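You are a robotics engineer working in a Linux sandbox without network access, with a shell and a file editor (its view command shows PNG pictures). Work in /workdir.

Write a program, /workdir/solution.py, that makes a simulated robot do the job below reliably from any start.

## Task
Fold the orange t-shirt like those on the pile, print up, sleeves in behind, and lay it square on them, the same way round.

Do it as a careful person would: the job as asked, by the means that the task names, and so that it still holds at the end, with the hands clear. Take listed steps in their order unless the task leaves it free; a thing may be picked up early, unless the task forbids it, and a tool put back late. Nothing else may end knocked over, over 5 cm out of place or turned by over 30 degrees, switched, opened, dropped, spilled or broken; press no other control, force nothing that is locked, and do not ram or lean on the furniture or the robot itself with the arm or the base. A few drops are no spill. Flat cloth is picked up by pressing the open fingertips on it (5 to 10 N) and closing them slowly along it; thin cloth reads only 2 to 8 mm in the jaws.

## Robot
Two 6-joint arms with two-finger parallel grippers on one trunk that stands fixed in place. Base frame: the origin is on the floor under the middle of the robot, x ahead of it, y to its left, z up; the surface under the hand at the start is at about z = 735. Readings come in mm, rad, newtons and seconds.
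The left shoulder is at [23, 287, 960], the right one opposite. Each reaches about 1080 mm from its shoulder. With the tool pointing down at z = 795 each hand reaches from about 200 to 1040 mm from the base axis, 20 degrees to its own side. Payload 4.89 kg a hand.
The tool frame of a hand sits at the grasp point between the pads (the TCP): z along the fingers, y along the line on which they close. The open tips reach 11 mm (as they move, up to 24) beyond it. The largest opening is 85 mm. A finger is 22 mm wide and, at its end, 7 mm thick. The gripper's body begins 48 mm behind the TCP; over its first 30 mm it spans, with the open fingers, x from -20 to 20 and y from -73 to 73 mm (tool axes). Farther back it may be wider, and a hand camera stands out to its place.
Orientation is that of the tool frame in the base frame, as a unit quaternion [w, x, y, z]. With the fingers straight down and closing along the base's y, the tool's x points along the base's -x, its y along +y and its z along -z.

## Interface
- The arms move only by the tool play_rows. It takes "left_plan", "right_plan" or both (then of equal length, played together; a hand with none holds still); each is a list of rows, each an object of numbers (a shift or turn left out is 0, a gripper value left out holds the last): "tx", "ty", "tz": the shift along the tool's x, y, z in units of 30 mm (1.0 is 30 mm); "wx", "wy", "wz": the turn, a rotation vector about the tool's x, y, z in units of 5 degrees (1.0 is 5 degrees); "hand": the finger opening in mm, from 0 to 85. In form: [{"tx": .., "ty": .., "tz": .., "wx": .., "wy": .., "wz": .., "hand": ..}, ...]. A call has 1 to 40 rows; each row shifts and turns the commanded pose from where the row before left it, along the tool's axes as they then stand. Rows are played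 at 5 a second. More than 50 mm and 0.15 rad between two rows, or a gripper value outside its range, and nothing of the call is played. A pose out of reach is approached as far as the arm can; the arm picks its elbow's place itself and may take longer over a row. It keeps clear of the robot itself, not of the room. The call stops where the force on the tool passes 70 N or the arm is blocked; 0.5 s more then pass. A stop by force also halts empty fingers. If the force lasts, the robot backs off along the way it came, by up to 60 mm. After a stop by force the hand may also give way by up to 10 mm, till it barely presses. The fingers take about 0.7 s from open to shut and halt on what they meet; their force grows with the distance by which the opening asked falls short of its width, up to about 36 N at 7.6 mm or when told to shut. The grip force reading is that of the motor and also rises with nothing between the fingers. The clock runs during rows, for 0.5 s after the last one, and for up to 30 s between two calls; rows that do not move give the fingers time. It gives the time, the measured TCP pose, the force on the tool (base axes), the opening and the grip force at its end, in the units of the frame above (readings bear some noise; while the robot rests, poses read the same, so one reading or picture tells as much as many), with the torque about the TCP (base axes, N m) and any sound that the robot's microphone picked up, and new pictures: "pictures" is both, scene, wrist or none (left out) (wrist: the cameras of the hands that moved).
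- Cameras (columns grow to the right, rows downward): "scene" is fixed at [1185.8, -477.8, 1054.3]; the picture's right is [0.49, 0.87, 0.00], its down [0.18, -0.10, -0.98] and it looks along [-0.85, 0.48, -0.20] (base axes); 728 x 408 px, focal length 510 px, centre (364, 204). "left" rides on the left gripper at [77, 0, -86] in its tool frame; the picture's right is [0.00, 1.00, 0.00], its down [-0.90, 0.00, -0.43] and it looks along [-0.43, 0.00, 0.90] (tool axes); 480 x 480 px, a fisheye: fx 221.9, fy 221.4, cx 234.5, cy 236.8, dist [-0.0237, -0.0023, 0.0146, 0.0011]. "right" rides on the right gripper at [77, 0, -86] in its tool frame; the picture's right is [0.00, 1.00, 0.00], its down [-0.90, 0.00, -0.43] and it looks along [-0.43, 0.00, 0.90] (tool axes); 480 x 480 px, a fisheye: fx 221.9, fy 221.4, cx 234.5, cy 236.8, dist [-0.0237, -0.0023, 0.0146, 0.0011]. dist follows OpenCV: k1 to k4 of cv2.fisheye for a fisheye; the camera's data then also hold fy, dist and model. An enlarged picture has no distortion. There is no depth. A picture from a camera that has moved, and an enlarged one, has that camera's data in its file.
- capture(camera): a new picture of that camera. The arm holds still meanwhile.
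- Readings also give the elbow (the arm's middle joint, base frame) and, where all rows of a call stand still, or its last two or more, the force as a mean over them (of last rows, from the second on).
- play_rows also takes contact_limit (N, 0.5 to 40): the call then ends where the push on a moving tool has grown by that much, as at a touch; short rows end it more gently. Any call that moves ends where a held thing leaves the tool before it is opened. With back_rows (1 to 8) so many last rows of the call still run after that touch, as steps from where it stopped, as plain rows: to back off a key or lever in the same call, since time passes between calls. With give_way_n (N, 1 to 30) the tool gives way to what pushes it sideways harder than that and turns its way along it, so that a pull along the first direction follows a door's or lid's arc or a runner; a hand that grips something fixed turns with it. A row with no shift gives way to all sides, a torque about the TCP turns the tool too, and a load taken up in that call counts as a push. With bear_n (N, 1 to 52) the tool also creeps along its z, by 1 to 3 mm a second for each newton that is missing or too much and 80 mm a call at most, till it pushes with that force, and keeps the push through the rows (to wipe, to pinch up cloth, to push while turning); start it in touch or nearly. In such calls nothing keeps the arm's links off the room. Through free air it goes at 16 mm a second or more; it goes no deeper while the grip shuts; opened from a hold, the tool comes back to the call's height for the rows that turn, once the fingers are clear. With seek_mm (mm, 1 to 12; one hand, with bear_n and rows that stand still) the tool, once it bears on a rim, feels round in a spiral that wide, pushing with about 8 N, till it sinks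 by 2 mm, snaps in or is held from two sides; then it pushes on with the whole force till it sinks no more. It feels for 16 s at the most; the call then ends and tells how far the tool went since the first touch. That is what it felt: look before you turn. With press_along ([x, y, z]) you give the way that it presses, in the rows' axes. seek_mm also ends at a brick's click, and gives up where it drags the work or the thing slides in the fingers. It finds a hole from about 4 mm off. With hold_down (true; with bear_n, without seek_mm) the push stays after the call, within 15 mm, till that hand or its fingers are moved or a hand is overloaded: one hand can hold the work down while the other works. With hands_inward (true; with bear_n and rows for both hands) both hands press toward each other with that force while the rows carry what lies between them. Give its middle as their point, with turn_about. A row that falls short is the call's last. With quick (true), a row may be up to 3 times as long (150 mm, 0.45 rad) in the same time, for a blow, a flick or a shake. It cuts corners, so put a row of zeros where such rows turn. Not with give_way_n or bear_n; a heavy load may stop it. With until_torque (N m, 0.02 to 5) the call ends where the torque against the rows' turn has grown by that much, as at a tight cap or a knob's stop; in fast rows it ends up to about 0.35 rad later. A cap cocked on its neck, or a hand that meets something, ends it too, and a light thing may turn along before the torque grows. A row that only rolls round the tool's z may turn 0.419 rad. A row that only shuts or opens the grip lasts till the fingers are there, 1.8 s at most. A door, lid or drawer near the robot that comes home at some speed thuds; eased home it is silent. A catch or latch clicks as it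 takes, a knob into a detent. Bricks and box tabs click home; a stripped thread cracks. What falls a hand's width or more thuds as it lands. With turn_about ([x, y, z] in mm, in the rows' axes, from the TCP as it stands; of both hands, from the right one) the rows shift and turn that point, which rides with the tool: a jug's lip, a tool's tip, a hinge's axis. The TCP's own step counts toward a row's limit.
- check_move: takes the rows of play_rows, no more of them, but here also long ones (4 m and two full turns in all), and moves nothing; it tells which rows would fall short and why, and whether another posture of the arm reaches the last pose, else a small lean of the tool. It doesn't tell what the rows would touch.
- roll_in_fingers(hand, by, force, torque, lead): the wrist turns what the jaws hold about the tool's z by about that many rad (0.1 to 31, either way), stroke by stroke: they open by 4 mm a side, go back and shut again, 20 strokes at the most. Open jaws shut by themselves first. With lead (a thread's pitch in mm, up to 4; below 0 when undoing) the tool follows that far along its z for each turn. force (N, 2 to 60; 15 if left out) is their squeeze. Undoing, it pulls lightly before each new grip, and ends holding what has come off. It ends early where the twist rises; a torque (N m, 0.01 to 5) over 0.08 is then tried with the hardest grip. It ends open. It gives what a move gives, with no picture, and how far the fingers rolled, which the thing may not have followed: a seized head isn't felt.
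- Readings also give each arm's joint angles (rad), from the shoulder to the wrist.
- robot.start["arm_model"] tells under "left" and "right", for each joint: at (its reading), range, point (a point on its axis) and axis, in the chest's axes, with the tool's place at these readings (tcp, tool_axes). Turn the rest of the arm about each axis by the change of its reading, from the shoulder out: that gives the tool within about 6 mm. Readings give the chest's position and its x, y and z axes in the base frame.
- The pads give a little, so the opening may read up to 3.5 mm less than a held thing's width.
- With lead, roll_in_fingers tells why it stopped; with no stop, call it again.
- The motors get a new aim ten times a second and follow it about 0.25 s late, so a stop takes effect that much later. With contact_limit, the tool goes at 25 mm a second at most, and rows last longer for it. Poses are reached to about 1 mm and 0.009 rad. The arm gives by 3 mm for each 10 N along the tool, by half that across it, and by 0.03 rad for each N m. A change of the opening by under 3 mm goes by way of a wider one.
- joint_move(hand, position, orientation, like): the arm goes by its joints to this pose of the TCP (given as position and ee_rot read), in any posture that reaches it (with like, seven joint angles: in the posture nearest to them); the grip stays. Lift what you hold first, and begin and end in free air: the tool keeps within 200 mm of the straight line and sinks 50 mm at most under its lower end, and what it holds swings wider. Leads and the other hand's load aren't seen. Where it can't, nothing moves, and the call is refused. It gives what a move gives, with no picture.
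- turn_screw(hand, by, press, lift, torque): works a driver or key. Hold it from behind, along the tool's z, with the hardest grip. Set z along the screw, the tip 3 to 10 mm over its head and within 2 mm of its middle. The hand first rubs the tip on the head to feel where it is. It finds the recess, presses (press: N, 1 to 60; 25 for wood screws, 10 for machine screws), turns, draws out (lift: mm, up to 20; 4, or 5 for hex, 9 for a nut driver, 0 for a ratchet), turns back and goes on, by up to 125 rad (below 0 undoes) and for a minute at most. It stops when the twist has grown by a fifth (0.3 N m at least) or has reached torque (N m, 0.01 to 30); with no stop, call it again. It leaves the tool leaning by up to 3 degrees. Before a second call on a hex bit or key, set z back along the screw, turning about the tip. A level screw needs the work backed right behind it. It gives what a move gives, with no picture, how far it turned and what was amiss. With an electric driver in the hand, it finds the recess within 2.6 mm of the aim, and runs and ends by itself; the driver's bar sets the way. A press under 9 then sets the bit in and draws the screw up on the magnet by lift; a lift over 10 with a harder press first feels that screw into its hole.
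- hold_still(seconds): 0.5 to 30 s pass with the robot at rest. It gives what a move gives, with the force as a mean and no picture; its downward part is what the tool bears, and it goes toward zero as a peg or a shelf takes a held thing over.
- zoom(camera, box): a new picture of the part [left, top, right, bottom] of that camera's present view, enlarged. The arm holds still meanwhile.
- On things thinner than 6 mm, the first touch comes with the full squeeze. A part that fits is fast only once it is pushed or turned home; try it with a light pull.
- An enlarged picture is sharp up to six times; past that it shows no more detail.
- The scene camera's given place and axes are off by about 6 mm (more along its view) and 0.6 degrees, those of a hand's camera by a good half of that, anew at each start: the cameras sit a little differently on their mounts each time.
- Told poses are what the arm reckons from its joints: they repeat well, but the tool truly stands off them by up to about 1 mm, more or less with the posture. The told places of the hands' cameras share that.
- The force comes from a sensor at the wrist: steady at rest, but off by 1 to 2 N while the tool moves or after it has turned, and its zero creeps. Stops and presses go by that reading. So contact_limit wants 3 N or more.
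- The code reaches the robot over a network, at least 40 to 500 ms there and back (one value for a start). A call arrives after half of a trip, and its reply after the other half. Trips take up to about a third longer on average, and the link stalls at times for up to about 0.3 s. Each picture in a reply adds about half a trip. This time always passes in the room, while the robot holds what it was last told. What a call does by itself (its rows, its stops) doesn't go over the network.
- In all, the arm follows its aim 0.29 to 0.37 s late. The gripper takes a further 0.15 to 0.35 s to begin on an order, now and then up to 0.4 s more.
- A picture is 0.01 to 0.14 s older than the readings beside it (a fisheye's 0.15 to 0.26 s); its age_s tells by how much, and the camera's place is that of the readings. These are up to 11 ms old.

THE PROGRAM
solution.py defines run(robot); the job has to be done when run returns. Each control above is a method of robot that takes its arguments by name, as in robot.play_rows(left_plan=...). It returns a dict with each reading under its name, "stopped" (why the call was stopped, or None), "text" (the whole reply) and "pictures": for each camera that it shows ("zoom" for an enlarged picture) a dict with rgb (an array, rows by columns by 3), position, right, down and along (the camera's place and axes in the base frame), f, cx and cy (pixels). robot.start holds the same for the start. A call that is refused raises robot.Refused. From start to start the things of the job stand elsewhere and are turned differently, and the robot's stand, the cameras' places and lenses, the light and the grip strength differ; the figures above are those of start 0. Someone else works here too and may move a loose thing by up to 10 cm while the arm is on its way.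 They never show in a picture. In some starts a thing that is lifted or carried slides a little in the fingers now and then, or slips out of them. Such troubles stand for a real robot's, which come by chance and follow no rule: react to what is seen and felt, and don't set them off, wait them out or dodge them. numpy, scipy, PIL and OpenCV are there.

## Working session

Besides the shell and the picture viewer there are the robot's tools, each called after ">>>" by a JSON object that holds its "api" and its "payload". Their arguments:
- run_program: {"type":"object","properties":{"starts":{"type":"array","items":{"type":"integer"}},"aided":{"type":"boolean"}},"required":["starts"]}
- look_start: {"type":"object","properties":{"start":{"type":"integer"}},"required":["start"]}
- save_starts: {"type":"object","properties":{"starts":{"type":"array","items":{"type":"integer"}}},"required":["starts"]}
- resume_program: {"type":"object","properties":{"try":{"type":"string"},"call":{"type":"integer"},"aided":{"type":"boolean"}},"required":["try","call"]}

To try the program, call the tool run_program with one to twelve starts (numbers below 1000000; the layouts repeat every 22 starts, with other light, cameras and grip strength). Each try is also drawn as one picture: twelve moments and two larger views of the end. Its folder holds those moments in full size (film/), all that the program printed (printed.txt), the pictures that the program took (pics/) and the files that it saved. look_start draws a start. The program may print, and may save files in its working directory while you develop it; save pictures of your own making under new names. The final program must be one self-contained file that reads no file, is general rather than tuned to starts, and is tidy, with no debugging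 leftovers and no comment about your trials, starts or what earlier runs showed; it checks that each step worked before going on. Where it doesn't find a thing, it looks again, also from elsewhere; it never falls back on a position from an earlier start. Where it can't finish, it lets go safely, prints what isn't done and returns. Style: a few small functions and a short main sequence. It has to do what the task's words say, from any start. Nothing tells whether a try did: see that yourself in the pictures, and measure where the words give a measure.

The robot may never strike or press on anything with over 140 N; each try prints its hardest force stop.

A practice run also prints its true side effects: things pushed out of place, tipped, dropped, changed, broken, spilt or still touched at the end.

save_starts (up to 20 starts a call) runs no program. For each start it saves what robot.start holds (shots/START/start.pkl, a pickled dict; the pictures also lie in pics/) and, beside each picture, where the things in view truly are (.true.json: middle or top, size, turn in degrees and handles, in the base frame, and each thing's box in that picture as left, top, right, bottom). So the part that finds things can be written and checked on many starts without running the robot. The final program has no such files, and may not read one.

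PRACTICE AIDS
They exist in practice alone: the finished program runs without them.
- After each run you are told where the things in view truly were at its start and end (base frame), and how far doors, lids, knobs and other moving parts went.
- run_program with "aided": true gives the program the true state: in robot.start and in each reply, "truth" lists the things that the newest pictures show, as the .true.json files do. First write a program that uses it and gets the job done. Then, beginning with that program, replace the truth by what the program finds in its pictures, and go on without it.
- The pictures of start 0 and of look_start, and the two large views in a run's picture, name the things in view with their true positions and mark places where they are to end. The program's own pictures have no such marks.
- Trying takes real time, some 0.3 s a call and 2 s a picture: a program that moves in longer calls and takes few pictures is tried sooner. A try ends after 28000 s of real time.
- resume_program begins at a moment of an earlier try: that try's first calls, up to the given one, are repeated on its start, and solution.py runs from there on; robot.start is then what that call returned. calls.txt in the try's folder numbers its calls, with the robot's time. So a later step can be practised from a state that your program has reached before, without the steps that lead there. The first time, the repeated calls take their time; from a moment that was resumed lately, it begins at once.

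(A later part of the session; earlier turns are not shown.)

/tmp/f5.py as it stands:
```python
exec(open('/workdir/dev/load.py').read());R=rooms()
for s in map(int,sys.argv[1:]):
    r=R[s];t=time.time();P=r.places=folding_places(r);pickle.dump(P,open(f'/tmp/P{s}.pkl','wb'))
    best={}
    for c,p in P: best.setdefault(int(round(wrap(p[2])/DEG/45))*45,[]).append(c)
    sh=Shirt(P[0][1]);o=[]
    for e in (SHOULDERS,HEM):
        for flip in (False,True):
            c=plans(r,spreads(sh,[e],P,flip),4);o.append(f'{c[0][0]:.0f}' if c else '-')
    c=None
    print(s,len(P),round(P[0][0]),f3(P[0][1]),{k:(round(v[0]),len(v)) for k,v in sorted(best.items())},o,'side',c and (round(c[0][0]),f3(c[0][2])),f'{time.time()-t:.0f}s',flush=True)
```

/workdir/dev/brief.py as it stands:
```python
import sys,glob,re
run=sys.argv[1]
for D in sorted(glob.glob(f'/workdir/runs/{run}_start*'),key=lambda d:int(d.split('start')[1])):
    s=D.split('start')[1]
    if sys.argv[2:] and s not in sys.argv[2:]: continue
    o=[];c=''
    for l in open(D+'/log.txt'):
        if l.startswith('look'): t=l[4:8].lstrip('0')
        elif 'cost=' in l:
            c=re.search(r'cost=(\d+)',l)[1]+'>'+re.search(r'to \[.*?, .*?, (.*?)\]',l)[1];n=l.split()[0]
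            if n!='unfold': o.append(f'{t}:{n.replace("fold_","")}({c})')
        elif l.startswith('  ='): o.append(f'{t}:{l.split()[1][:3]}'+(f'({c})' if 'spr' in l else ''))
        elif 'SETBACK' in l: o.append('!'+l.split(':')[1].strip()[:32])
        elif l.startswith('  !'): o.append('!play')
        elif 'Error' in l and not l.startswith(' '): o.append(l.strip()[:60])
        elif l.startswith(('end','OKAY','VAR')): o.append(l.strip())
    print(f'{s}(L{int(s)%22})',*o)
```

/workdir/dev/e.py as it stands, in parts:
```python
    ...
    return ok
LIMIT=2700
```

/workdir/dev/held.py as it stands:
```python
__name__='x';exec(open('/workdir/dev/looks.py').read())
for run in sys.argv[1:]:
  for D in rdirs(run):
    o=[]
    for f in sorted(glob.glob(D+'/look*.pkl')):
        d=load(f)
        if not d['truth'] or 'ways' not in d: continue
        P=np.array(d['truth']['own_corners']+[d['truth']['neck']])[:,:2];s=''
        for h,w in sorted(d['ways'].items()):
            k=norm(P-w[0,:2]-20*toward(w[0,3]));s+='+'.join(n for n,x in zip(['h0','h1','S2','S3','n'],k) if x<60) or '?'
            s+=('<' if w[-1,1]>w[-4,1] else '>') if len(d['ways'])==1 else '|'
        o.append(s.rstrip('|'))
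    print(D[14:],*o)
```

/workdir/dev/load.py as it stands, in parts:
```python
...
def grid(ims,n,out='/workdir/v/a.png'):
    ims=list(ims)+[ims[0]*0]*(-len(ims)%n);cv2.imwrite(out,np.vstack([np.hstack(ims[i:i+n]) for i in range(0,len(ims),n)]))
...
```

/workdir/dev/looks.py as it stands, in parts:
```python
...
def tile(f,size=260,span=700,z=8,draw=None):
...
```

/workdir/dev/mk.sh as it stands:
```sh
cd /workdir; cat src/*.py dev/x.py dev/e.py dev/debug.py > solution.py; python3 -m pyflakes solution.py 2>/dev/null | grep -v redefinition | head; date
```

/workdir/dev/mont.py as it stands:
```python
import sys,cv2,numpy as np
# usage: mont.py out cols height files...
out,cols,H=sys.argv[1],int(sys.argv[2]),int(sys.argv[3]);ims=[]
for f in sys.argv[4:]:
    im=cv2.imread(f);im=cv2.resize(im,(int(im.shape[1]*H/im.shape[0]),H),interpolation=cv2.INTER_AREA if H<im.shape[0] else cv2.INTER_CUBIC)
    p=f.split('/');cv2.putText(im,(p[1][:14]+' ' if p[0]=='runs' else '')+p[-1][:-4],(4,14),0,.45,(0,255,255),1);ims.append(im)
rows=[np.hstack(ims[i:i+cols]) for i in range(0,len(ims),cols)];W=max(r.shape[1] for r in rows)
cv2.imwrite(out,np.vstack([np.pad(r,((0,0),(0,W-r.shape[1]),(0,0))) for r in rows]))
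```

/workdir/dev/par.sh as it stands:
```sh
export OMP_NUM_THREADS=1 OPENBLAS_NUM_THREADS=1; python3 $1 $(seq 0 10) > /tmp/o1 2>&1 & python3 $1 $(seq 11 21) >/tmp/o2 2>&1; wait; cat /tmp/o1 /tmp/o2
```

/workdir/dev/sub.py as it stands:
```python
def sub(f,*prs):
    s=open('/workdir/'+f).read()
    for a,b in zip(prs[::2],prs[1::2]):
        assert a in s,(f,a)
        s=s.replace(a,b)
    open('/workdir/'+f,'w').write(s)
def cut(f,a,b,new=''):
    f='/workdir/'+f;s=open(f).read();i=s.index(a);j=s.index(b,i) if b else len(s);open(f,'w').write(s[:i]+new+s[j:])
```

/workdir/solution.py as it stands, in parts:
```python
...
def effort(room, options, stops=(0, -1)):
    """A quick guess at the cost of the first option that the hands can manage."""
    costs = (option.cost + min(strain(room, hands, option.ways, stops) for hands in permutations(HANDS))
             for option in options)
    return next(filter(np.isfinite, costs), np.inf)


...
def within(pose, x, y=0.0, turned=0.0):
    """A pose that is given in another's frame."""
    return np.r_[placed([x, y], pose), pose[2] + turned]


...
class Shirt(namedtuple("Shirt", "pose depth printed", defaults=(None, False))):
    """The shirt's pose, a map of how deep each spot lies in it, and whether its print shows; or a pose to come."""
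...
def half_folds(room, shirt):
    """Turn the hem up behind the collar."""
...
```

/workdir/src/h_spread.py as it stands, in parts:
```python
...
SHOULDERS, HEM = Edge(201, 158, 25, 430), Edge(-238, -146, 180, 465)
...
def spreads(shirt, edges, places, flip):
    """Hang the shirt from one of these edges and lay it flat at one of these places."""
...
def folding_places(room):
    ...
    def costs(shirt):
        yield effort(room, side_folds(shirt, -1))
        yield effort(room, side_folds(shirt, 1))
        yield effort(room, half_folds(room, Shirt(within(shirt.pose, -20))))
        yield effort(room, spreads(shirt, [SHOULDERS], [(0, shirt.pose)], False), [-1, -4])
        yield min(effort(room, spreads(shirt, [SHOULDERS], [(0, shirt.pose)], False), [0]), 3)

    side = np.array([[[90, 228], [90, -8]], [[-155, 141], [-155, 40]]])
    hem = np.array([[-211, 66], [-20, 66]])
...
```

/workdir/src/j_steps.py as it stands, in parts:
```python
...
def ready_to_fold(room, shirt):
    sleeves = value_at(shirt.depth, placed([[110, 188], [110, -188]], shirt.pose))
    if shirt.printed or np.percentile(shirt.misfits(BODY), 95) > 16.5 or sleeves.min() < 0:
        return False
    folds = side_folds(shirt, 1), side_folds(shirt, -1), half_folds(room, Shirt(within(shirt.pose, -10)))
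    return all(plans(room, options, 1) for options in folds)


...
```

```bash
cd /workdir && python3 - <<'E'
exec(open('dev/sub.py').read())
sub('src/h_spread.py',"        yield effort(room, half_folds(room, Shirt(within(shirt.pose, -20))))\n","        yield effort(room, half_folds(room, Shirt(within(shirt.pose, -5))))\n",
"        yield min(effort(room, spreads(shirt, [SHOULDERS], [(0, shirt.pose)], False), [0]), 3)\n","        yield min(effort(room, spreads(shirt, [SHOULDERS], [(0, shirt.pose)], False), [0]), 3)\n        yield 2 * (effort(room, half_folds(room, Shirt(within(shirt.pose, -30)))) == np.inf)\n")
sub('src/j_steps.py',"Shirt(within(shirt.pose, -10))","Shirt(within(shirt.pose, -5))")
sub('dev/e.py',"LIMIT=2700","LIMIT=3600")
E
sh dev/par.sh /tmp/f5.py; sh dev/mk.sh; python3 -c "
import ast;ast.parse(open('/workdir/solution.py').read())"
```

```text
0 60 15 [850, -90, 12] {-90: (18, 1), 0: (15, 54), 45: (16, 5)} ['18', '-', '-', '24'] side None 17s
1 60 3 [730, 10, 6] {-180: (5, 5), -90: (5, 2), 0: (3, 31), 45: (6, 3), 90: (4, 13), 180: (5, 6)} ['4', '6', '6', '7'] side None 43s
2 19 19 [890, 30, -6] {-45: (27, 1), 0: (19, 17), 90: (24, 1)} ['-', '-', '-', '-'] side None 4s
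3 26 15 [850, 10, -18] {-45: (17, 3), 0: (15, 23)} ['-', '-', '-', '-'] side None 4s
4 60 1 [550, 70, 156] {-45: (4, 2), 0: (2, 27), 135: (1, 13), 180: (2, 18)} ['2', '2', '2', '3'] side None 40s
5 60 11 [770, -50, 108] {-45: (12, 5), 0: (11, 32), 45: (11, 3), 90: (11, 12), 135: (12, 8)} ['17', '15', '-', '-'] side None 20s
6 53 8 [790, 150, 102] {-90: (13, 4), -45: (17, 2), 0: (13, 24), 90: (8, 23)} ['10', '15', '18', '-'] side None 22s
7 35 15 [870, 110, -12] {0: (15, 32), 90: (21, 3)} ['-', '-', '-', '-'] side None 5s
8 15 11 [750, 310, 96] {90: (11, 15)} ['13', '-', '-', '-'] side None 3s
9 60 6 [710, -10, -72] {-180: (9, 2), -90: (6, 15), -45: (8, 5), 0: (6, 27), 45: (8, 4), 90: (7, 5), 180: (8, 2)} ['8', '8', '10', '12'] side None 36s
10 6 14 [810, 250, 90] {90: (14, 6)} ['17', '-', '-', '-'] side None 2s
11 60 13 [850, -130, 0] {-90: (15, 1), 0: (13, 51), 45: (14, 8)} ['16', '22', '-', '18'] side None 16s
12 60 10 [830, 50, 0] {-180: (14, 4), -45: (13, 2), 0: (10, 52), 45: (15, 2)} ['12', '18', '-', '16'] side None 15s
13 60 7 [770, -10, 96] {-45: (11, 2), 0: (8, 27), 45: (9, 3), 90: (7, 25), 135: (10, 3)} ['14', '10', '13', '13'] side None 26s
14 58 11 [810, 50, -24] {-45: (11, 20), 0: (13, 31), 90: (18, 4), 135: (12, 3)} ['-', '-', '-', '16'] side None 14s
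15 60 11 [790, 110, 18] {-180: (16, 2), 0: (11, 18), 45: (16, 15), 90: (14, 19), 180: (13, 6)} ['-', '-', '-', '17'] side None 17s
16 60 11 [810, 30, -24] {-45: (11, 20), 0: (12, 39), 135: (16, 1)} ['14', '-', '-', '19'] side None 16s
17 60 9 [770, -50, 108] {-135: (13, 1), -45: (11, 8), 0: (9, 29), 45: (10, 4), 90: (9, 10), 135: (11, 8)} ['14', '12', '-', '-'] side None 21s
18 42 16 [810, 30, -42] {-45: (16, 12), 0: (18, 30)} ['-', '-', '-', '-'] side None 7s
19 34 19 [890, -70, 12] {0: (19, 30), 45: (24, 4)} ['-', '-', '-', '-'] side None 6s
20 60 0 [550, 30, 162] {-180: (0, 7), 0: (1, 10), 45: (1, 1), 135: (0, 12), 180: (0, 30)} ['1', '1', '1', '2'] side None 76s
21 56 12 [850, 10, 18] {-180: (16, 10), -90: (24, 2), -45: (17, 3), 0: (12, 26), 45: (16, 7), 90: (19, 3), 180: (18, 5)} ['-', '-', '-', '18'] side None 20s
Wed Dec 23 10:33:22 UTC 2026
```

>>> {"api": "run_program", "payload": {"starts": [176,178,179,183,184,186,187,188,191,194,195,197], "aided": true}}

```text
start 176: the program ran to its end; ended at 694 s after 229 calls; force stops 0; side effects: none; picture: runs/045_start176/film.png
truly, at the start (base frame, mm): orange t-shirt middle [796.0, -135.0, 765.0], its own corners (two of the hem, then the upper outer ends) [[747.0, -72.0, 737.0], [770.0, -151.0, 740.0], [735.0, -196.0, 736.0], [806.0, -31.0, 736.0]], the middle of its top edge [860.0, -215.0, 744.0], 17% lying open; folded orange t-shirt middle [584.0, -417.0, 766.0], turned -143.0 degrees; folded orange t-shirt middle [587.0, -427.0, 745.0], turned -145.0 degrees
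truly, at the end (base frame, mm): orange t-shirt middle [858.0, -235.0, 748.0], its own corners (two of the hem, then the upper outer ends) [[819.0, 71.0, 745.0], [872.0, -224.0, 778.0], [879.0, -396.0, 739.0], [915.0, -244.0, 736.0]], the middle of its top edge [835.0, -422.0, 746.0], 35% lying open
Starting over: the shirt doesn't lie as it should

start 178: the program ran to its end; ended at 457 s after 168 calls; force stops 0; side effects: none; picture: runs/045_start178/film.png
truly, at the start (base frame, mm): orange t-shirt middle [781.0, 8.0, 765.0], its own corners (two of the hem, then the upper outer ends) [[740.0, 77.0, 737.0], [752.0, -5.0, 740.0], [712.0, -45.0, 736.0], [804.0, 110.0, 736.0]], the middle of its top edge [834.0, -79.0, 744.0], 18% lying open; folded orange t-shirt middle [593.0, -234.0, 766.0], turned -120.0 degrees; folded orange t-shirt middle [609.0, -232.0, 745.0], turned -122.0 degrees
truly, at the end (base frame, mm): orange t-shirt middle [1038.0, -10.0, 750.0], its own corners (two of the hem, then the upper outer ends) [[1043.0, -247.0, 737.0], [1062.0, -112.0, 743.0], [1048.0, 260.0, 747.0], [1025.0, -201.0, 736.0]], the middle of its top edge [1008.0, 45.0, 767.0], 28% lying open

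start 179: the program ran to its end; ended at 448 s after 167 calls; force stops 0; side effects: none; picture: runs/045_start179/film.png
truly, at the start (base frame, mm): orange t-shirt middle [797.0, -26.0, 765.0], its own corners (two of the hem, then the upper outer ends) [[764.0, 47.0, 737.0], [768.0, -36.0, 740.0], [723.0, -71.0, 736.0], [831.0, 73.0, 736.0]], the middle of its top edge [841.0, -119.0, 744.0], 18% lying open; folded orange t-shirt middle [645.0, -224.0, 766.0], turned -136.0 degrees; folded orange t-shirt middle [653.0, -229.0, 745.0], turned -139.0 degrees
truly, at the end (base frame, mm): orange t-shirt middle [946.0, -170.0, 750.0], its own corners (two of the hem, then the upper outer ends) [[891.0, 139.0, 747.0], [934.0, -174.0, 761.0], [977.0, -422.0, 751.0], [942.0, -178.0, 736.0]], the middle of its top edge [946.0, -302.0, 737.0], 34% lying open
Looking again: the fingers caught no cloth

start 183: the program ran to its end; ended at 496 s after 183 calls; force stops 0; side effects: none; picture: runs/045_start183/film.png
truly, at the start (base frame, mm): orange t-shirt middle [770.0, 67.0, 765.0], its own corners (two of the hem, then the upper outer ends) [[690.0, 76.0, 737.0], [762.0, 37.0, 740.0], [770.0, -20.0, 736.0], [702.0, 147.0, 736.0]], the middle of its top edge [871.0, 56.0, 744.0], 18% lying open; aluminium knob middle [640.0, 520.0, 743.0], turned -90.0 degrees; folded orange t-shirt middle [721.0, -161.0, 766.0], turned -90.0 degrees; copper dome tweeter middle [715.0, 550.0, 744.0], turned -90.0 degrees; folded orange t-shirt middle [730.0, -158.0, 745.0], turned -93.0 degrees; felt damper middle [715.0, 610.0, 755.0], turned -90.0 degrees
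truly, at the end (base frame, mm): orange t-shirt middle [647.0, 336.0, 751.0], its own corners (two of the hem, then the upper outer ends) [[591.0, 193.0, 737.0], [726.0, 76.0, 747.0], [715.0, 272.0, 757.0], [648.0, 466.0, 736.0]], the middle of its top edge [669.0, 515.0, 737.0], 37% lying open
Starting over: the print is not in the middle

start 184: the program ran to its end; ended at 413 s after 163 calls; force stops 0; side effects: none; picture: runs/045_start184/film.png
truly, at the start (base frame, mm): orange t-shirt middle [489.0, 542.0, 765.0], its own corners (two of the hem, then the upper outer ends) [[417.0, 577.0, 737.0], [473.0, 516.0, 740.0], [461.0, 460.0, 736.0], [452.0, 640.0, 736.0]], the middle of its top edge [582.0, 499.0, 744.0], 18% lying open; folded orange t-shirt middle [470.0, 191.0, 766.0], turned -72.0 degrees; folded orange t-shirt middle [479.0, 205.0, 745.0], turned -75.0 degrees; aluminium knob middle [340.0, 920.0, 743.0], turned -90.0 degrees
truly, at the end (base frame, mm): orange t-shirt middle [460.0, 192.0, 789.0], its own corners (two of the hem, then the upper outer ends) [[544.0, 323.0, 791.0], [600.0, 150.0, 786.0], [444.0, 135.0, 799.0], [486.0, 273.0, 786.0]], the middle of its top edge [583.0, 206.0, 782.0], 29% lying open; folded orange t-shirt middle [470.0, 191.0, 766.0], turned -72.0 degrees; folded orange t-shirt middle [479.0, 205.0, 745.0], turned -75.0 degrees
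The shirt lies folded on the pile.

start 186: the program ran to its end; ended at 799 s after 285 calls; force stops 0; side effects: none; picture: runs/045_start186/film.png
truly, at the start (base frame, mm): orange t-shirt middle [617.0, 392.0, 765.0], its own corners (two of the hem, then the upper outer ends) [[546.0, 432.0, 737.0], [598.0, 367.0, 740.0], [584.0, 313.0, 736.0], [585.0, 492.0, 736.0]], the middle of its top edge [706.0, 344.0, 744.0], 18% lying open; folded orange t-shirt middle [517.0, 187.0, 766.0], turned -96.0 degrees; folded orange t-shirt middle [527.0, 185.0, 745.0], turned -98.0 degrees; aluminium knob middle [440.0, 870.0, 743.0], turned -90.0 degrees
truly, at the end (base frame, mm): orange t-shirt middle [812.0, 330.0, 747.0], its own corners (two of the hem, then the upper outer ends) [[952.0, 295.0, 737.0], [788.0, 27.0, 742.0], [852.0, 339.0, 736.0], [850.0, 445.0, 736.0]], the middle of its top edge [852.0, 506.0, 737.0], 45% lying open
Starting over: an arm was stopped on its way
Starting over: an arm was stopped on its way
Starting over: an arm was stopped on its way
Starting over: the collar is not in the middle

start 187: the program ran to its end; ended at 393 s after 126 calls; force stops 0; side effects: none; picture: runs/045_start187/film.png
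truly, at the start (base frame, mm): orange t-shirt middle [746.0, -104.0, 765.0], its own corners (two of the hem, then the upper outer ends) [[683.0, -54.0, 737.0], [724.0, -126.0, 740.0], [700.0, -177.0, 736.0], [731.0, 0.0, 736.0]], the middle of its top edge [827.0, -166.0, 744.0], 18% lying open; folded orange t-shirt middle [542.0, -403.0, 766.0], turned -125.0 degrees; folded orange t-shirt middle [559.0, -402.0, 745.0], turned -128.0 degrees
truly, at the end (base frame, mm): orange t-shirt middle [525.0, -410.0, 791.0], its own corners (two of the hem, then the upper outer ends) [[621.0, -406.0, 794.0], [558.0, -517.0, 785.0], [516.0, -506.0, 794.0], [577.0, -383.0, 795.0]], the middle of its top edge [620.0, -490.0, 778.0], 28% lying open; folded orange t-shirt middle [542.0, -402.0, 766.0], turned -125.0 degrees; folded orange t-shirt middle [559.0, -402.0, 745.0], turned -128.0 degrees
The shirt lies folded on the pile.

start 188: the program ran to its end; ended at 676 s after 250 calls; force stops 0; side effects: none; picture: runs/045_start188/film.png
truly, at the start (base frame, mm): orange t-shirt middle [795.0, -36.0, 765.0], its own corners (two of the hem, then the upper outer ends) [[716.0, -23.0, 737.0], [787.0, -66.0, 740.0], [792.0, -122.0, 736.0], [732.0, 47.0, 736.0]], the middle of its top edge [896.0, -51.0, 744.0], 18% lying open; aluminium knob middle [640.0, 420.0, 743.0], turned -90.0 degrees; copper dome tweeter middle [715.0, 450.0, 744.0], turned -90.0 degrees; felt damper middle [715.0, 510.0, 755.0], turned -90.0 degrees; folded orange t-shirt middle [831.0, -369.0, 766.0], turned -83.0 degrees; folded orange t-shirt middle [843.0, -359.0, 745.0], turned -85.0 degrees; walnut front plate middle [845.0, 470.0, 745.0], turned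 -88.0 degrees
truly, at the end (base frame, mm): orange t-shirt middle [762.0, 46.0, 746.0], its own corners (two of the hem, then the upper outer ends) [[653.0, 78.0, 747.0], [687.0, 333.0, 751.0], [771.0, -12.0, 753.0], [747.0, -202.0, 743.0]], the middle of its top edge [881.0, -97.0, 746.0], 46% lying open
Starting over: the shirt doesn't lie as it should
Starting over: the print is not in the middle

start 191: the program ran to its end; ended at 696 s after 245 calls; force stops 0; side effects: none; picture: runs/045_start191/film.png
truly, at the start (base frame, mm): orange t-shirt middle [670.0, 10.0, 765.0], its own corners (two of the hem, then the upper outer ends) [[596.0, 40.0, 737.0], [656.0, -17.0, 740.0], [648.0, -73.0, 736.0], [626.0, 106.0, 736.0]], the middle of its top edge [765.0, -26.0, 744.0], 18% lying open; folded orange t-shirt middle [797.0, -209.0, 766.0], turned -105.0 degrees; folded orange t-shirt middle [807.0, -211.0, 745.0], turned -107.0 degrees; aluminium knob middle [590.0, 470.0, 743.0], turned -90.0 degrees
truly, at the end (base frame, mm): orange t-shirt middle [785.0, -208.0, 793.0], its own corners (two of the hem, then the upper outer ends) [[877.0, -173.0, 792.0], [873.0, -292.0, 794.0], [814.0, -233.0, 786.0], [839.0, -206.0, 783.0]], the middle of its top edge [916.0, -236.0, 778.0], 27% lying open; folded orange t-shirt middle [797.0, -209.0, 766.0], turned -105.0 degrees; folded orange t-shirt middle [807.0, -211.0, 745.0], turned -107.0 degrees
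The shirt lies folded on the pile.

start 194: the program ran to its end; ended at 488 s after 160 calls; force stops 0; side effects: none; picture: runs/045_start194/film.png
truly, at the start (base frame, mm): orange t-shirt middle [776.0, 64.0, 765.0], its own corners (two of the hem, then the upper outer ends) [[735.0, 133.0, 737.0], [748.0, 52.0, 740.0], [708.0, 12.0, 736.0], [799.0, 167.0, 736.0]], the middle of its top edge [830.0, -23.0, 744.0], 17% lying open; folded orange t-shirt middle [558.0, -104.0, 766.0], turned -140.0 degrees; folded orange t-shirt middle [564.0, -112.0, 745.0], turned -142.0 degrees
truly, at the end (base frame, mm): orange t-shirt middle [835.0, 18.0, 742.0], its own corners (two of the hem, then the upper outer ends) [[541.0, 67.0, 737.0], [769.0, 308.0, 737.0], [1050.0, 77.0, 737.0], [763.0, -211.0, 736.0]], the middle of its top edge [912.0, -46.0, 744.0], 82% lying open

start 195: the program ran to its end; ended at 513 s after 169 calls; force stops 0; side effects: none; picture: runs/045_start195/film.png
truly, at the start (base frame, mm): orange t-shirt middle [800.0, -128.0, 765.0], its own corners (two of the hem, then the upper outer ends) [[747.0, -68.0, 737.0], [775.0, -146.0, 740.0], [743.0, -193.0, 736.0], [803.0, -23.0, 736.0]], the middle of its top edge [869.0, -204.0, 744.0], 18% lying open; folded orange t-shirt middle [617.0, -381.0, 766.0], turned -145.0 degrees; folded orange t-shirt middle [621.0, -390.0, 745.0], turned -148.0 degrees
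truly, at the end (base frame, mm): orange t-shirt middle [870.0, -87.0, 742.0], its own corners (two of the hem, then the upper outer ends) [[672.0, -237.0, 737.0], [645.0, -41.0, 758.0], [958.0, -12.0, 755.0], [988.0, -218.0, 736.0]], the middle of its top edge [1058.0, -17.0, 737.0], 71% lying open

start 197: the program ran to its end; ended at 639 s after 244 calls; force stops 0; side effects: none; picture: runs/045_start197/film.png
truly, at the start (base frame, mm): orange t-shirt middle [801.0, -36.0, 765.0], its own corners (two of the hem, then the upper outer ends) [[728.0, -2.0, 737.0], [785.0, -63.0, 740.0], [774.0, -118.0, 736.0], [763.0, 61.0, 736.0]], the middle of its top edge [894.0, -78.0, 744.0], 18% lying open; folded orange t-shirt middle [842.0, -327.0, 766.0], turned -66.0 degrees; folded orange t-shirt middle [850.0, -317.0, 745.0], turned -69.0 degrees; aluminium knob middle [640.0, 420.0, 743.0], turned -90.0 degrees
truly, at the end (base frame, mm): orange t-shirt middle [718.0, 155.0, 747.0], its own corners (two of the hem, then the upper outer ends) [[735.0, 78.0, 737.0], [718.0, -108.0, 740.0], [810.0, 38.0, 747.0], [814.0, 282.0, 736.0]], the middle of its top edge [811.0, 299.0, 743.0], 46% lying open
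Starting over: the shirt doesn't lie as it should
Starting over: the shirt doesn't lie as it should
```

```bash
cd /workdir && python3 dev/brief.py 045 && python3 dev/held.py 045; grep -h FINAL runs/045*/log.txt
```

```text
176(L0) 25:tra 69:tra 99:str 133:spr(16>12) 169:spr(17>12) 206:Non 210:side(1>18) 242:side(12>20) 282:in_half(3>19) !the shirt doesn't lie as it shou 324:tra 355:str 393:spr(16>12) 428:str 465:tra 498:str 535:tra 590:str 624:str 657:tra RuntimeError: time end real=3639
178(L2) 24:tra 59:tra 88:str 120:spr(24>0) 156:str 191:tra 225:str 257:tra 289:str 322:tra 355:str 390:tra 423:str RuntimeError: time end real=3647
179(L3) 20:tra 51:tra 81:str 111:spr(17>-18) 147:str 183:spr(17>-18) 219:tra 248:str 280:spr(17>-18) 317:tra 350:str !the fingers caught no cloth [84. 412:tra RuntimeError: time end real=3632
183(L7) 25:tra 66:tra 96:str 130:tra 163:str 195:spr(17>-6) 232:Non 235:side(3>-8) 268:side(3>-5) 301:in_half(2>-5) 340:deliver(4>90) 399:deliver(2>-2) !the print is not in the middle 460:lif RuntimeError: time end real=3677
184(L8) 21:tra 52:tra 79:str 116:spr(12>96) 156:tra 187:str 224:spr(12>96) 267:Non 270:side(0>97) 299:side(2>98) 328:in_half(2>98) 366:deliver(1>16) OKAY end real=3506
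186(L10) 24:tra 54:tra 82:str 120:tra 151:str 190:str 232:spr(16>90) 272:str 312:spr(16>90) !play !play !play !play !play !an arm was stopped on its way [8 !play !play !play !play !play !an arm was stopped on its way [8 !play !play !play !play !play !an arm was stopped on its way [8 525:spr(17>90) 572:Non 575:side(1>90) 605:side(2>90) 635:in_half(6>90) 676:deliver(2>-7) !the collar is not in the middle 736:lif 766:tra RuntimeError: time end real=3625
187(L11) 27:tra 77:tra 107:str 146:spr(14>0) 187:Non 191:side(2>3) 227:side(5>3) 262:in_half(2>2) 305:deliver(15>-36) OKAY end real=3012
188(L12) 28:tra 70:tra 102:str 131:spr(12>6) 167:Non 175:side(0>6) 205:side(2>6) 238:in_half(2>6) !the shirt doesn't lie as it shou 280:tra 309:str 342:tra 372:str 402:spr(17>-180) 436:Non 439:side(4>-180) 473:side(2>-179) 503:in_half(4>-180) 542:deliver(35>5) !the print is not in the middle 604:lif 640:tra RuntimeError: time end real=3613
191(L15) 23:tra 63:tra 101:str 132:tra 170:str 205:tra 246:str 278:tra 314:tra 351:str 386:tra 423:str 458:spr(15>12) 491:Non 496:side(0>13) 525:side(2>11) 555:in_half(2>11) 590:deliver(7>66) 649:deliver(5>-16) OKAY end real=3659
194(L18) 29:tra 65:tra 98:str 137:spr(18>-42) 178:str 216:spr(18>-42) 260:tra 296:str 332:str 373:tra 413:str 450:spr(17>-42) RuntimeError: time end real=3660
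195(L19) 25:tra 61:tra 94:str 133:spr(20>12) 170:str 206:tra 238:str 274:tra 329:str 364:tra 399:str 434:spr(21>12) 474:Non 477:side(5>11) RuntimeError: time end real=3614
197(L21) 21:tra 64:tra 92:str 119:spr(14>18) 153:Non 160:side(0>18) 189:side(7>18) !play !the shirt doesn't lie as it shou 229:tra 258:str 285:spr(15>18) 335:tra 375:str 409:spr(13>18) 443:Non 448:side(0>16) 476:side(4>18) 505:in_half(2>18) !the shirt doesn't lie as it shou 545:tra 572:str 598:tra RuntimeError: time end real=3602
045_start176 S3> h1+S2< S2|h0 ?|? ?|? S2|h1 ?|S3 h1|? h0> ?|h0 ?|? ?|h0 h1+S3< S3|h1 S2< S2|S3 S2|h0 h0<
045_start178 S3> S2< S2|h0 ?|? S2|h0 S2> h0|? S2< S2|h0 h0< h0|? S2+n< S2|h0
045_start179 S3> h1+S2< S2|h0 ?|h1 S2|h0 S2|? S2< S2|h0 S2|? h1< h1|? h0+S2< h0+S2<
045_start183 S3> h1+S2< S2|h0 S2< S2|h0 ?|? S2|h1 h0|S3 h1|h0 ?|? ?|? h0+S3<
045_start184 S3> S2> ?|S2 h1|? S2> h0+S3|S2 ?|? S2|h1 S3|h0 h0|h1 ?|?
045_start186 S3> h1+S2> h0|S2 S3< S3|S2 S3|h1 ?|h0 S3|h1 ?|? ?|? ?|? ?|? ?|? S2|h1 S3|h0 h0|h1 ?|? h0< h1>
045_start187 S3> h1+S2< S2|h0 ?|h1 S2|h1 ?|S3 h1|h0 ?|?
045_start188 S3> h1+S2< S2|h0 ?|? S2|h1 h0|S3 h0+h1|? h1> ?|h1 S3< S3|S2 h0|h1 S2|h1 h0|S3 h0|h1 ?|? h0+n< h1<
045_start191 S3> h1+S2< S2|h0+S3 S2< S2|h0+S3 S2< S2|h0+S3 h0< n< ?|h0 h1< h1|S3 ?|? S2|h1 h0|S3 h1|h0 ?|? ?|?
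045_start194 S3> h1+S2< S2|h0 ?|? h1|S3 ?|? S3< S3|S2 S3|h1 S2< S2|h0 ?|?
045_start195 S3> h1+S2< S2|h0 ?|? S2|h0 S3< S3|h1 S2< S2|S3 h1< h1|S3 ?|S3 S2|?
045_start197 S3> h1+S2< S2|h0 ?|? S2|h1 ?|S3 ?> ?|h1 ?|? S2< S2|h0 ?|? S2|h1 h0|S3 h1|h0 h1> ?|h1 ?<
FINAL h [73, 83, 47] [101, -43, 45] s [6, 25, 46] [23, 89, 55] n [122, 25, 43] box [-137, 73, 67] [-88, -100, 56] [126, -70, 58] [87, 114, 39] top 81.0
FINAL h [109, 108, 56] [116, -73, 51] s [-39, -45, 64] [40, 76, 51] n [115, -15, 47] box [-109, 97, 68] [-116, -89, 60] [110, -102, 44] [98, 130, 28] top 80.0
FINAL h [75, 39, 55] [101, -30, 50] s [30, -62, 57] [26, -21, 61] n [121, 23, 42] box [-118, 86, 62] [-105, -95, 61] [126, -78, 60] [83, 118, 53] top 83.0
FINAL h [66, 46, 59] [80, -81, 50] s [40, -96, 59] [17, 39, 60] n [114, -22, 43] box [-104, 93, 61] [-119, -102, 66] [102, -121, 58] [102, 91, 52] top 76.0
FINAL h [63, 37, 43] [66, -84, 49] s [34, 19, 76] [-7, 13, 49] n [95, 29, 49] box [-120, 86, 72] [-103, -92, 46] [89, -96, 45] [92, 113, 39] top 90.0
FINAL h [67, 54, 57] [95, -62, 59] s [22, -21, 51] [39, 12, 48] n [122, 4, 43] box [-108, -103, 62] [111, -86, 66] [98, 93, 55] [-113, 84, 58] top 95.0
```

```bash
cd /workdir && python3 dev/mont.py v/a.png 6 300 runs/045*/top*.png && python3 dev/mont.py v/b.png 3 330 runs/045*/side_*.png; ls runs/045*/top*.png
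```

```text
runs/045_start183/top0448.png
runs/045_start184/top0407.png
runs/045_start186/top0725.png
runs/045_start187/top0384.png
runs/045_start188/top0592.png
runs/045_start191/top0691.png
```

View /workdir/v/a.png

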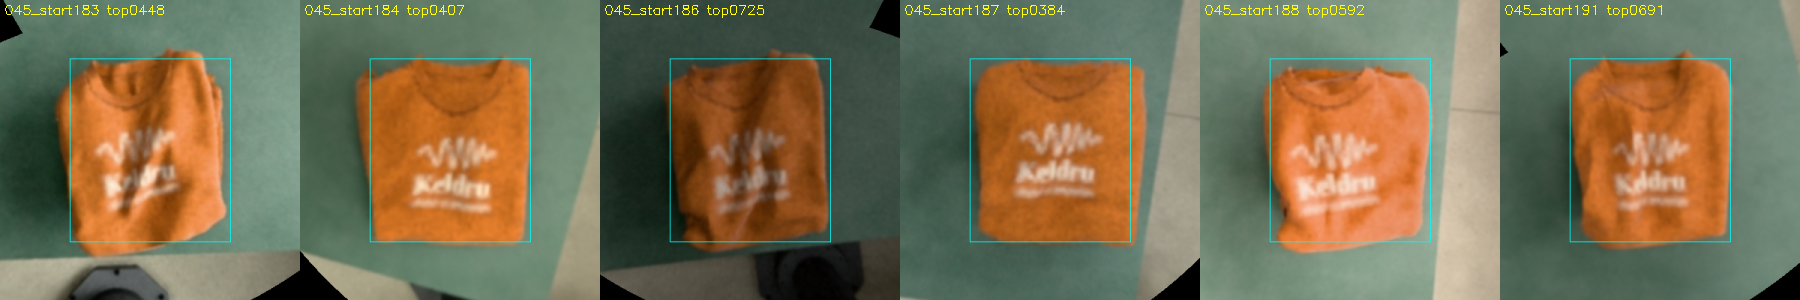

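View /workdir/v/b.png

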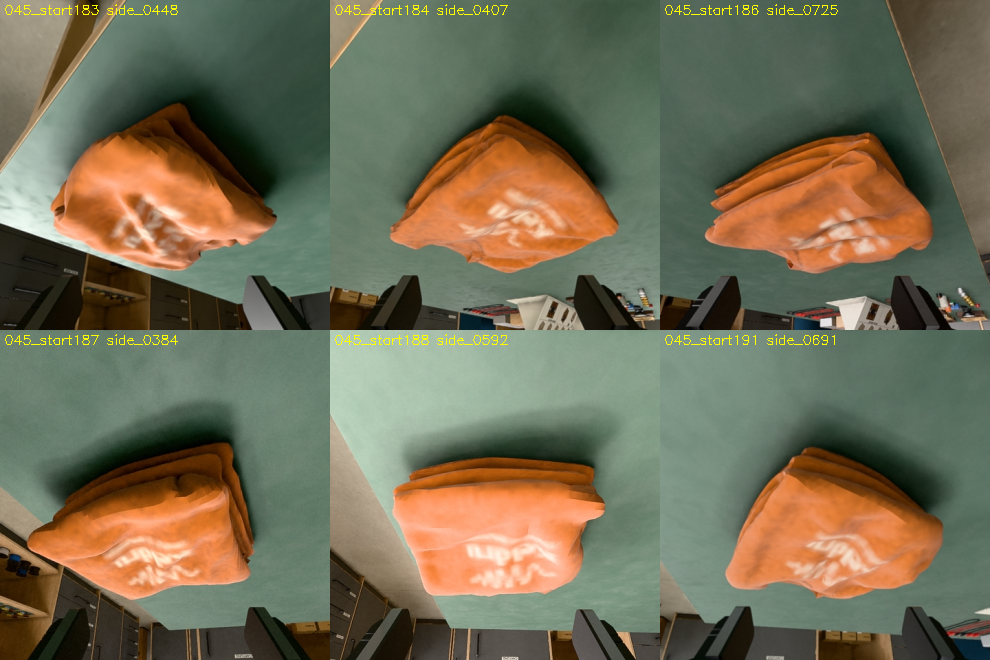

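```bash
cd /workdir && cat > dev/pick.py <<'E'
__name__='x';exec(open('/workdir/dev/looks.py').read())
run,cols,size,span=sys.argv[1:5];ims=[]
for a in sys.argv[5:]:
    s,r=a.split(':');lo,hi=map(int,r.split('-'))
    row=[tile(f,int(size),int(span)) for f in sorted(glob.glob(f'/workdir/runs/{run}_start{s}/look*.pkl')) if lo<=int(f[-8:-4])<=hi]
    ims+=row+[row[0]*0]*(-len(row)%int(cols))
grid(ims,int(cols))
E
python3 dev/pick.py 045 5 330 620 183:235-399 184:270-366 186:575-676 187:191-305 188:439-542 191:496-649
```

```text
(no output)
```

View /workdir/v/a.png

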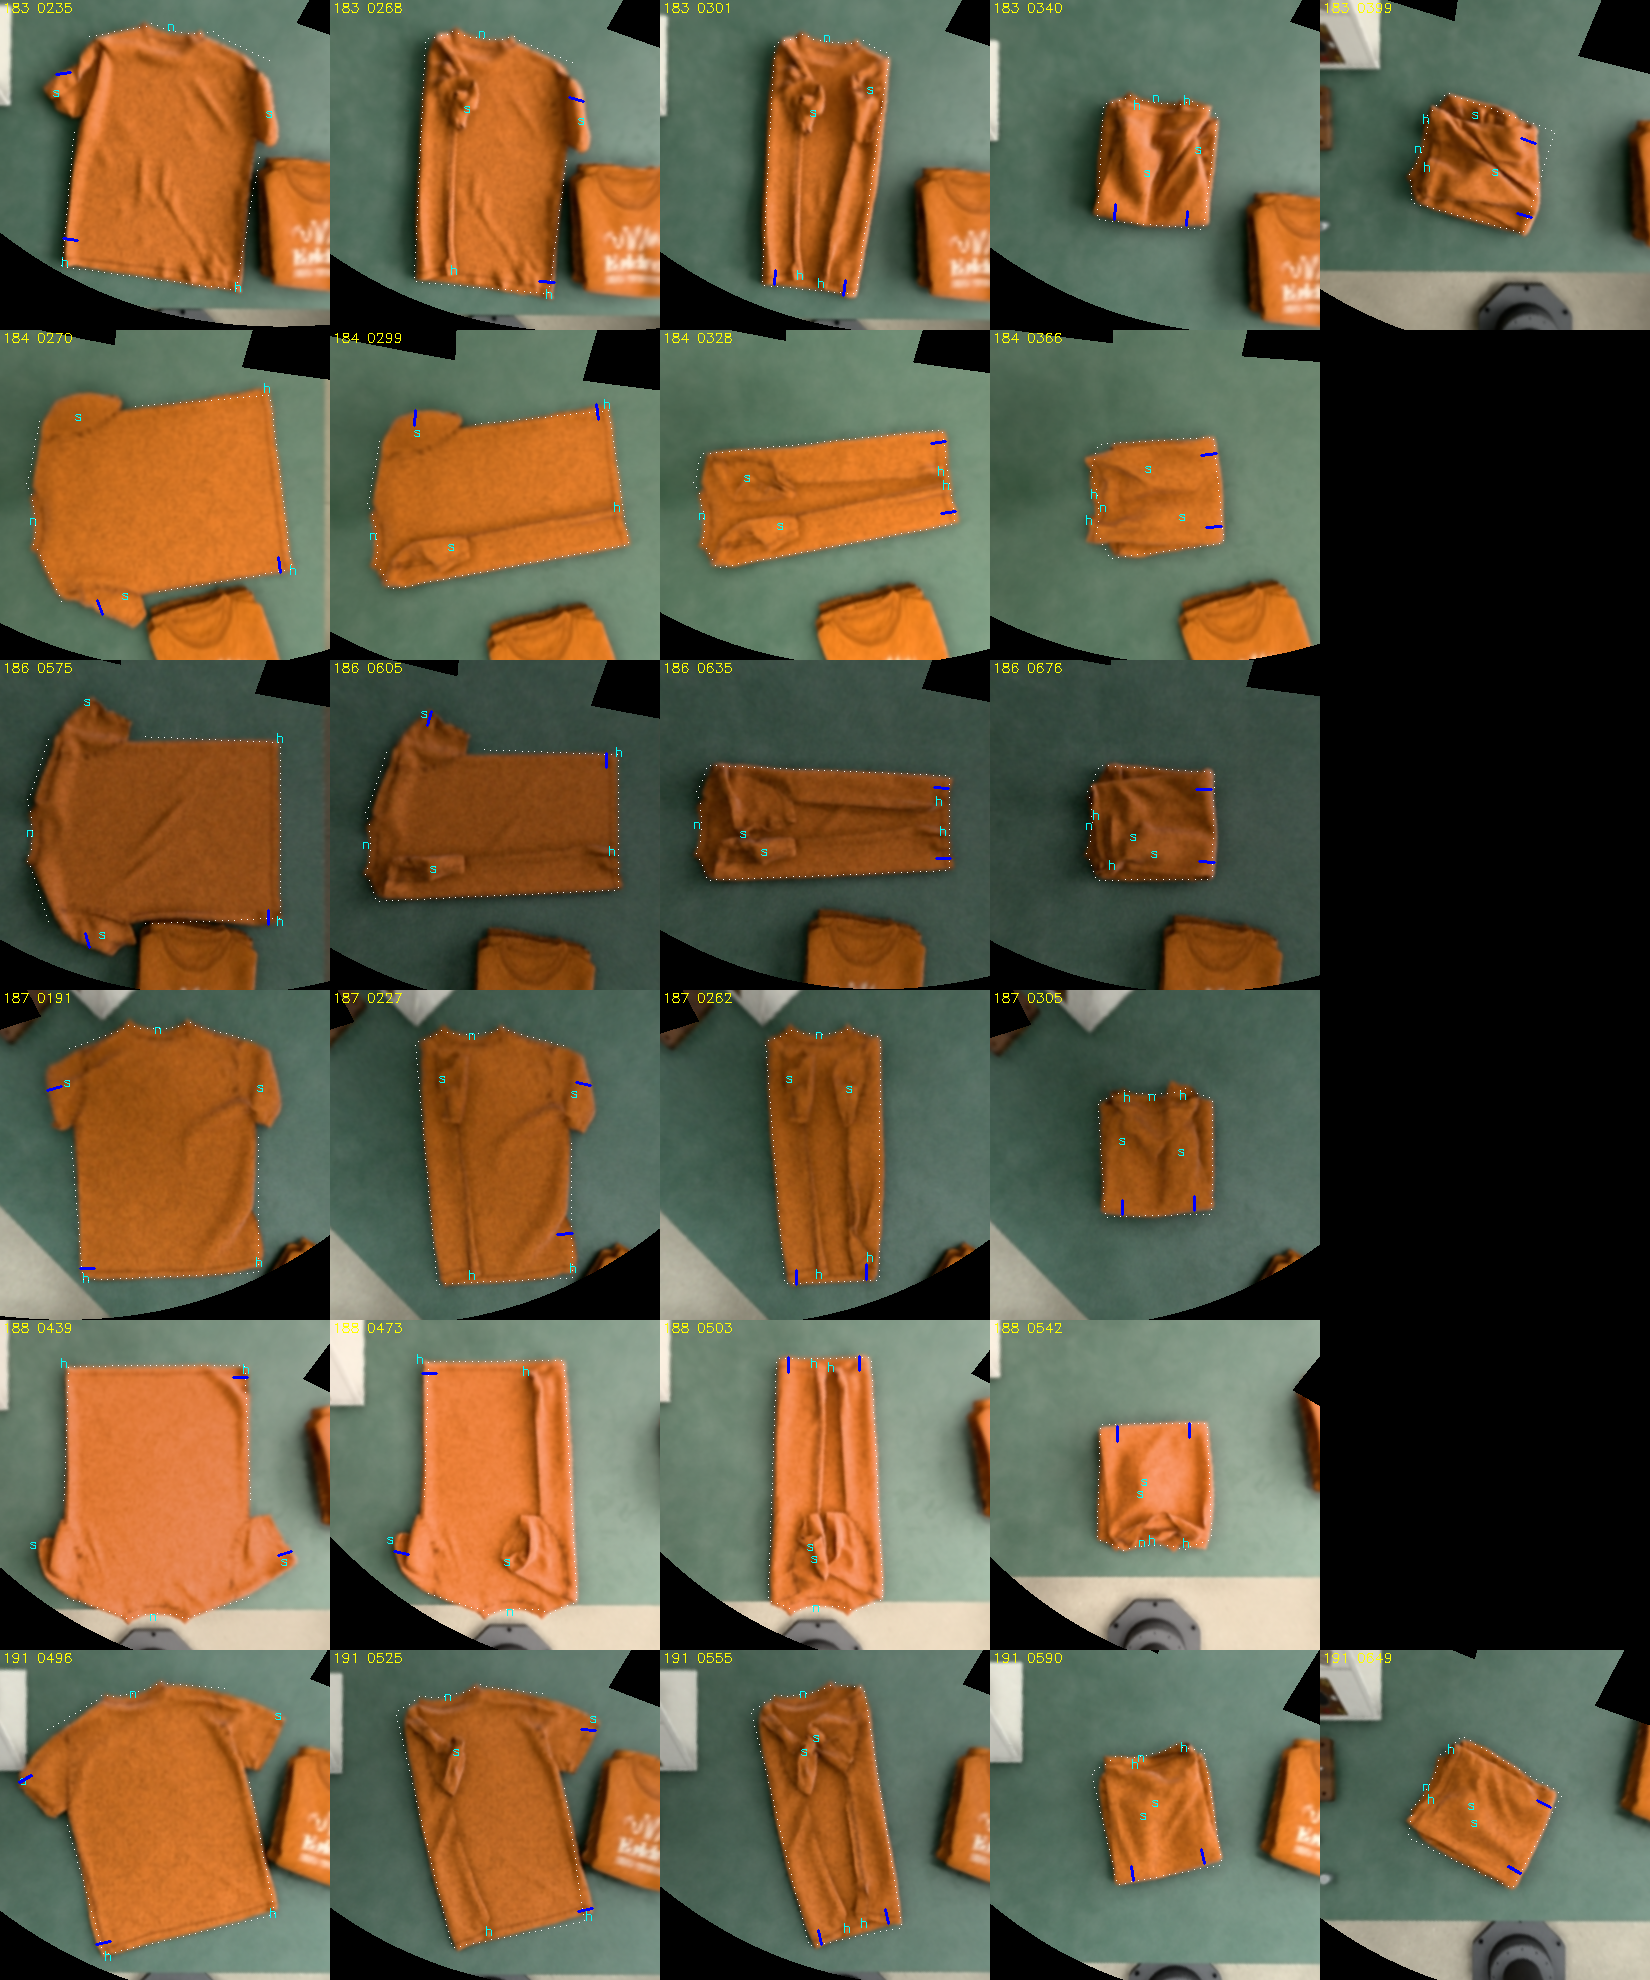

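```bash
cd /workdir && for s in 183 184 186 187 188 191; do echo == $s; grep -A12 deliver runs/045_start$s/log.txt | grep -E "deliver|carry|reach|FINAL|pinched|off|drift" | cut -c1-200; done; python3 dev/pick.py 045 7 270 760 178:0-460 179:0-450 194:0-490 
```

```text
== 183
  deliver t=340 cpu=67 cost=4.9 to [730, 230, 90] r[804, 55] tilt [0, 32] l[816, 191] tilt [15, 48]
   pinched [4.4, 5.9]
  deliver t=400 cpu=73 cost=2.8 to [719, -161, -2] l[803, 145] tilt [0, 42] r[663, 153] tilt [28, 48]
   pinched [6.3, 5.9]
   reach x [162, 68]
   carry h [143, 63, 18] [170, -58, 21] s [157, 15, 105] [162, 75, 72] n [173, -15, 2]
   carry h [118, 72, 40] [130, -53, 28] s [44, 17, 60] [73, 78, 61] n [148, -5, 6]
   carry h [72, 83, 47] [100, -43, 46] s [6, 25, 46] [23, 89, 55] n [122, 25, 43]
FINAL h [73, 83, 47] [101, -43, 45] s [6, 25, 46] [23, 89, 55] n [122, 25, 43] box [-137, 73, 67] [-88, -100, 56] [126, -70, 58] [87, 114, 39] top 81.0
   pinched [4.1]
== 184
  deliver t=366 cpu=46 cost=1.9 to [469, 189, 16] r[699, 267] tilt [15, 42] l[835, 276] tilt [15, 10]
   pinched [6.4, 6.8]
   reach x [177, -68]
   carry h [164, 104, 1] [165, -60, 2] s [188, -45, 150] [178, 73, 70] n [192, -9, 2]
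   carry h [144, 103, 7] [148, -70, 9] s [42, -45, 116] [94, 74, 57] n [155, -16, 14]
   carry h [109, 108, 56] [116, -73, 52] s [-39, -46, 64] [40, 76, 51] n [115, -15, 47]
FINAL h [109, 108, 56] [116, -73, 51] s [-39, -45, 64] [40, 76, 51] n [115, -15, 47] box [-109, 97, 68] [-116, -89, 60] [110, -102, 44] [98, 130, 28] top 80.0
== 186
  deliver t=677 cpu=71 cost=2.5 to [516, 185, -7] r[751, 216] tilt [15, 42] l[887, 221] tilt [15, 56]
   pinched [6.5, 7.5]
   reach x [184, -68]
   carry h [141, 27, 30] [175, -40, 11] s [184, -63, 89] [187, -18, 82] n [172, -6, 2]
   carry h [127, 26, 43] [142, -38, 27] s [87, -68, 70] [88, -26, 76] n [151, 9, 3]
   carry h [75, 40, 56] [101, -30, 50] s [29, -62, 57] [26, -20, 61] n [120, 23, 42]
FINAL h [75, 39, 55] [101, -30, 50] s [30, -62, 57] [26, -21, 61] n [121, 23, 42] box [-118, 86, 62] [-105, -95, 61] [126, -78, 60] [83, 118, 53] top 83.0
   pinched [2.9]
== 187
  deliver t=306 cpu=74 cost=15.2 to [541, -405, -36] l[787, -84] tilt [0, 50] r[794, -220] tilt [28, 69]
   pinched [6.7, 7.1]
   reach x [120, -68]
   carry h [112, 29, 43] [99, -83, 43] s [114, -95, 80] [108, 41, 90] n [140, -35, 4]
   carry h [100, 39, 50] [95, -82, 44] s [66, -101, 66] [55, 39, 72] n [128, -36, 12]
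   carry h [63, 47, 60] [78, -80, 50] s [38, -95, 59] [14, 39, 60] n [113, -22, 43]
FINAL h [66, 46, 59] [80, -81, 50] s [40, -96, 59] [17, 39, 60] n [114, -22, 43] box [-104, 93, 61] [-119, -102, 66] [102, -121, 58] [102, 91, 52] top 76.0
== 188
  deliver t=542 cpu=73 cost=35.6 to [830, -371, 5] l[814, 83] tilt [0, 57] r[821, -53] tilt [28, 52]
   drift [ 4 14]
   pinched [7.6, 5.2]
   reach x [66, 68]
   carry h [64, 34, 43] [79, -70, 43] s [78, 17, 88] [42, 15, 123] n [99, 30, 43]
   carry h [64, 34, 43] [74, -72, 43] s [58, 17, 72] [0, 14, 77] n [99, 30, 43]
   carry h [63, 38, 44] [66, -84, 50] s [33, 19, 76] [-7, 13, 50] n [93, 29, 49]
FINAL h [63, 37, 43] [66, -84, 49] s [34, 19, 76] [-7, 13, 49] n [95, 29, 49] box [-120, 86, 72] [-103, -92, 46] [89, -96, 45] [92, 113, 39] top 90.0
   pinched [3.1]
== 191
  deliver t=590 cpu=116 cost=7.0 to [710, 170, 66] l[699, 151] tilt [0, 29] r[730, 19] tilt [15, 39]
   drift [-6  4]
   pinched [6.8, 6.8]
  deliver t=650 cpu=119 cost=5.3 to [798, -207, -16] l[742, 66] tilt [0, 48] r[617, 122] tilt [28, 48]
   pinched [6.4, 6.8]
   reach x [154, 68]
   carry h [147, 30, 29] [124, -59, 31] s [131, -29, 91] [128, 2, 70] n [179, -11, 2]
   carry h [114, 38, 51] [125, -61, 46] s [53, -28, 56] [70, 6, 49] n [149, -7, 9]
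   carry h [67, 54, 57] [94, -62, 59] s [22, -21, 52] [39, 12, 48] n [121, 4, 42]
FINAL h [67, 54, 57] [95, -62, 59] s [22, -21, 51] [39, 12, 48] n [122, 4, 43] box [-108, -103, 62] [111, -86, 66] [98, 93, 55] [-113, 84, 58] top 95.0
```

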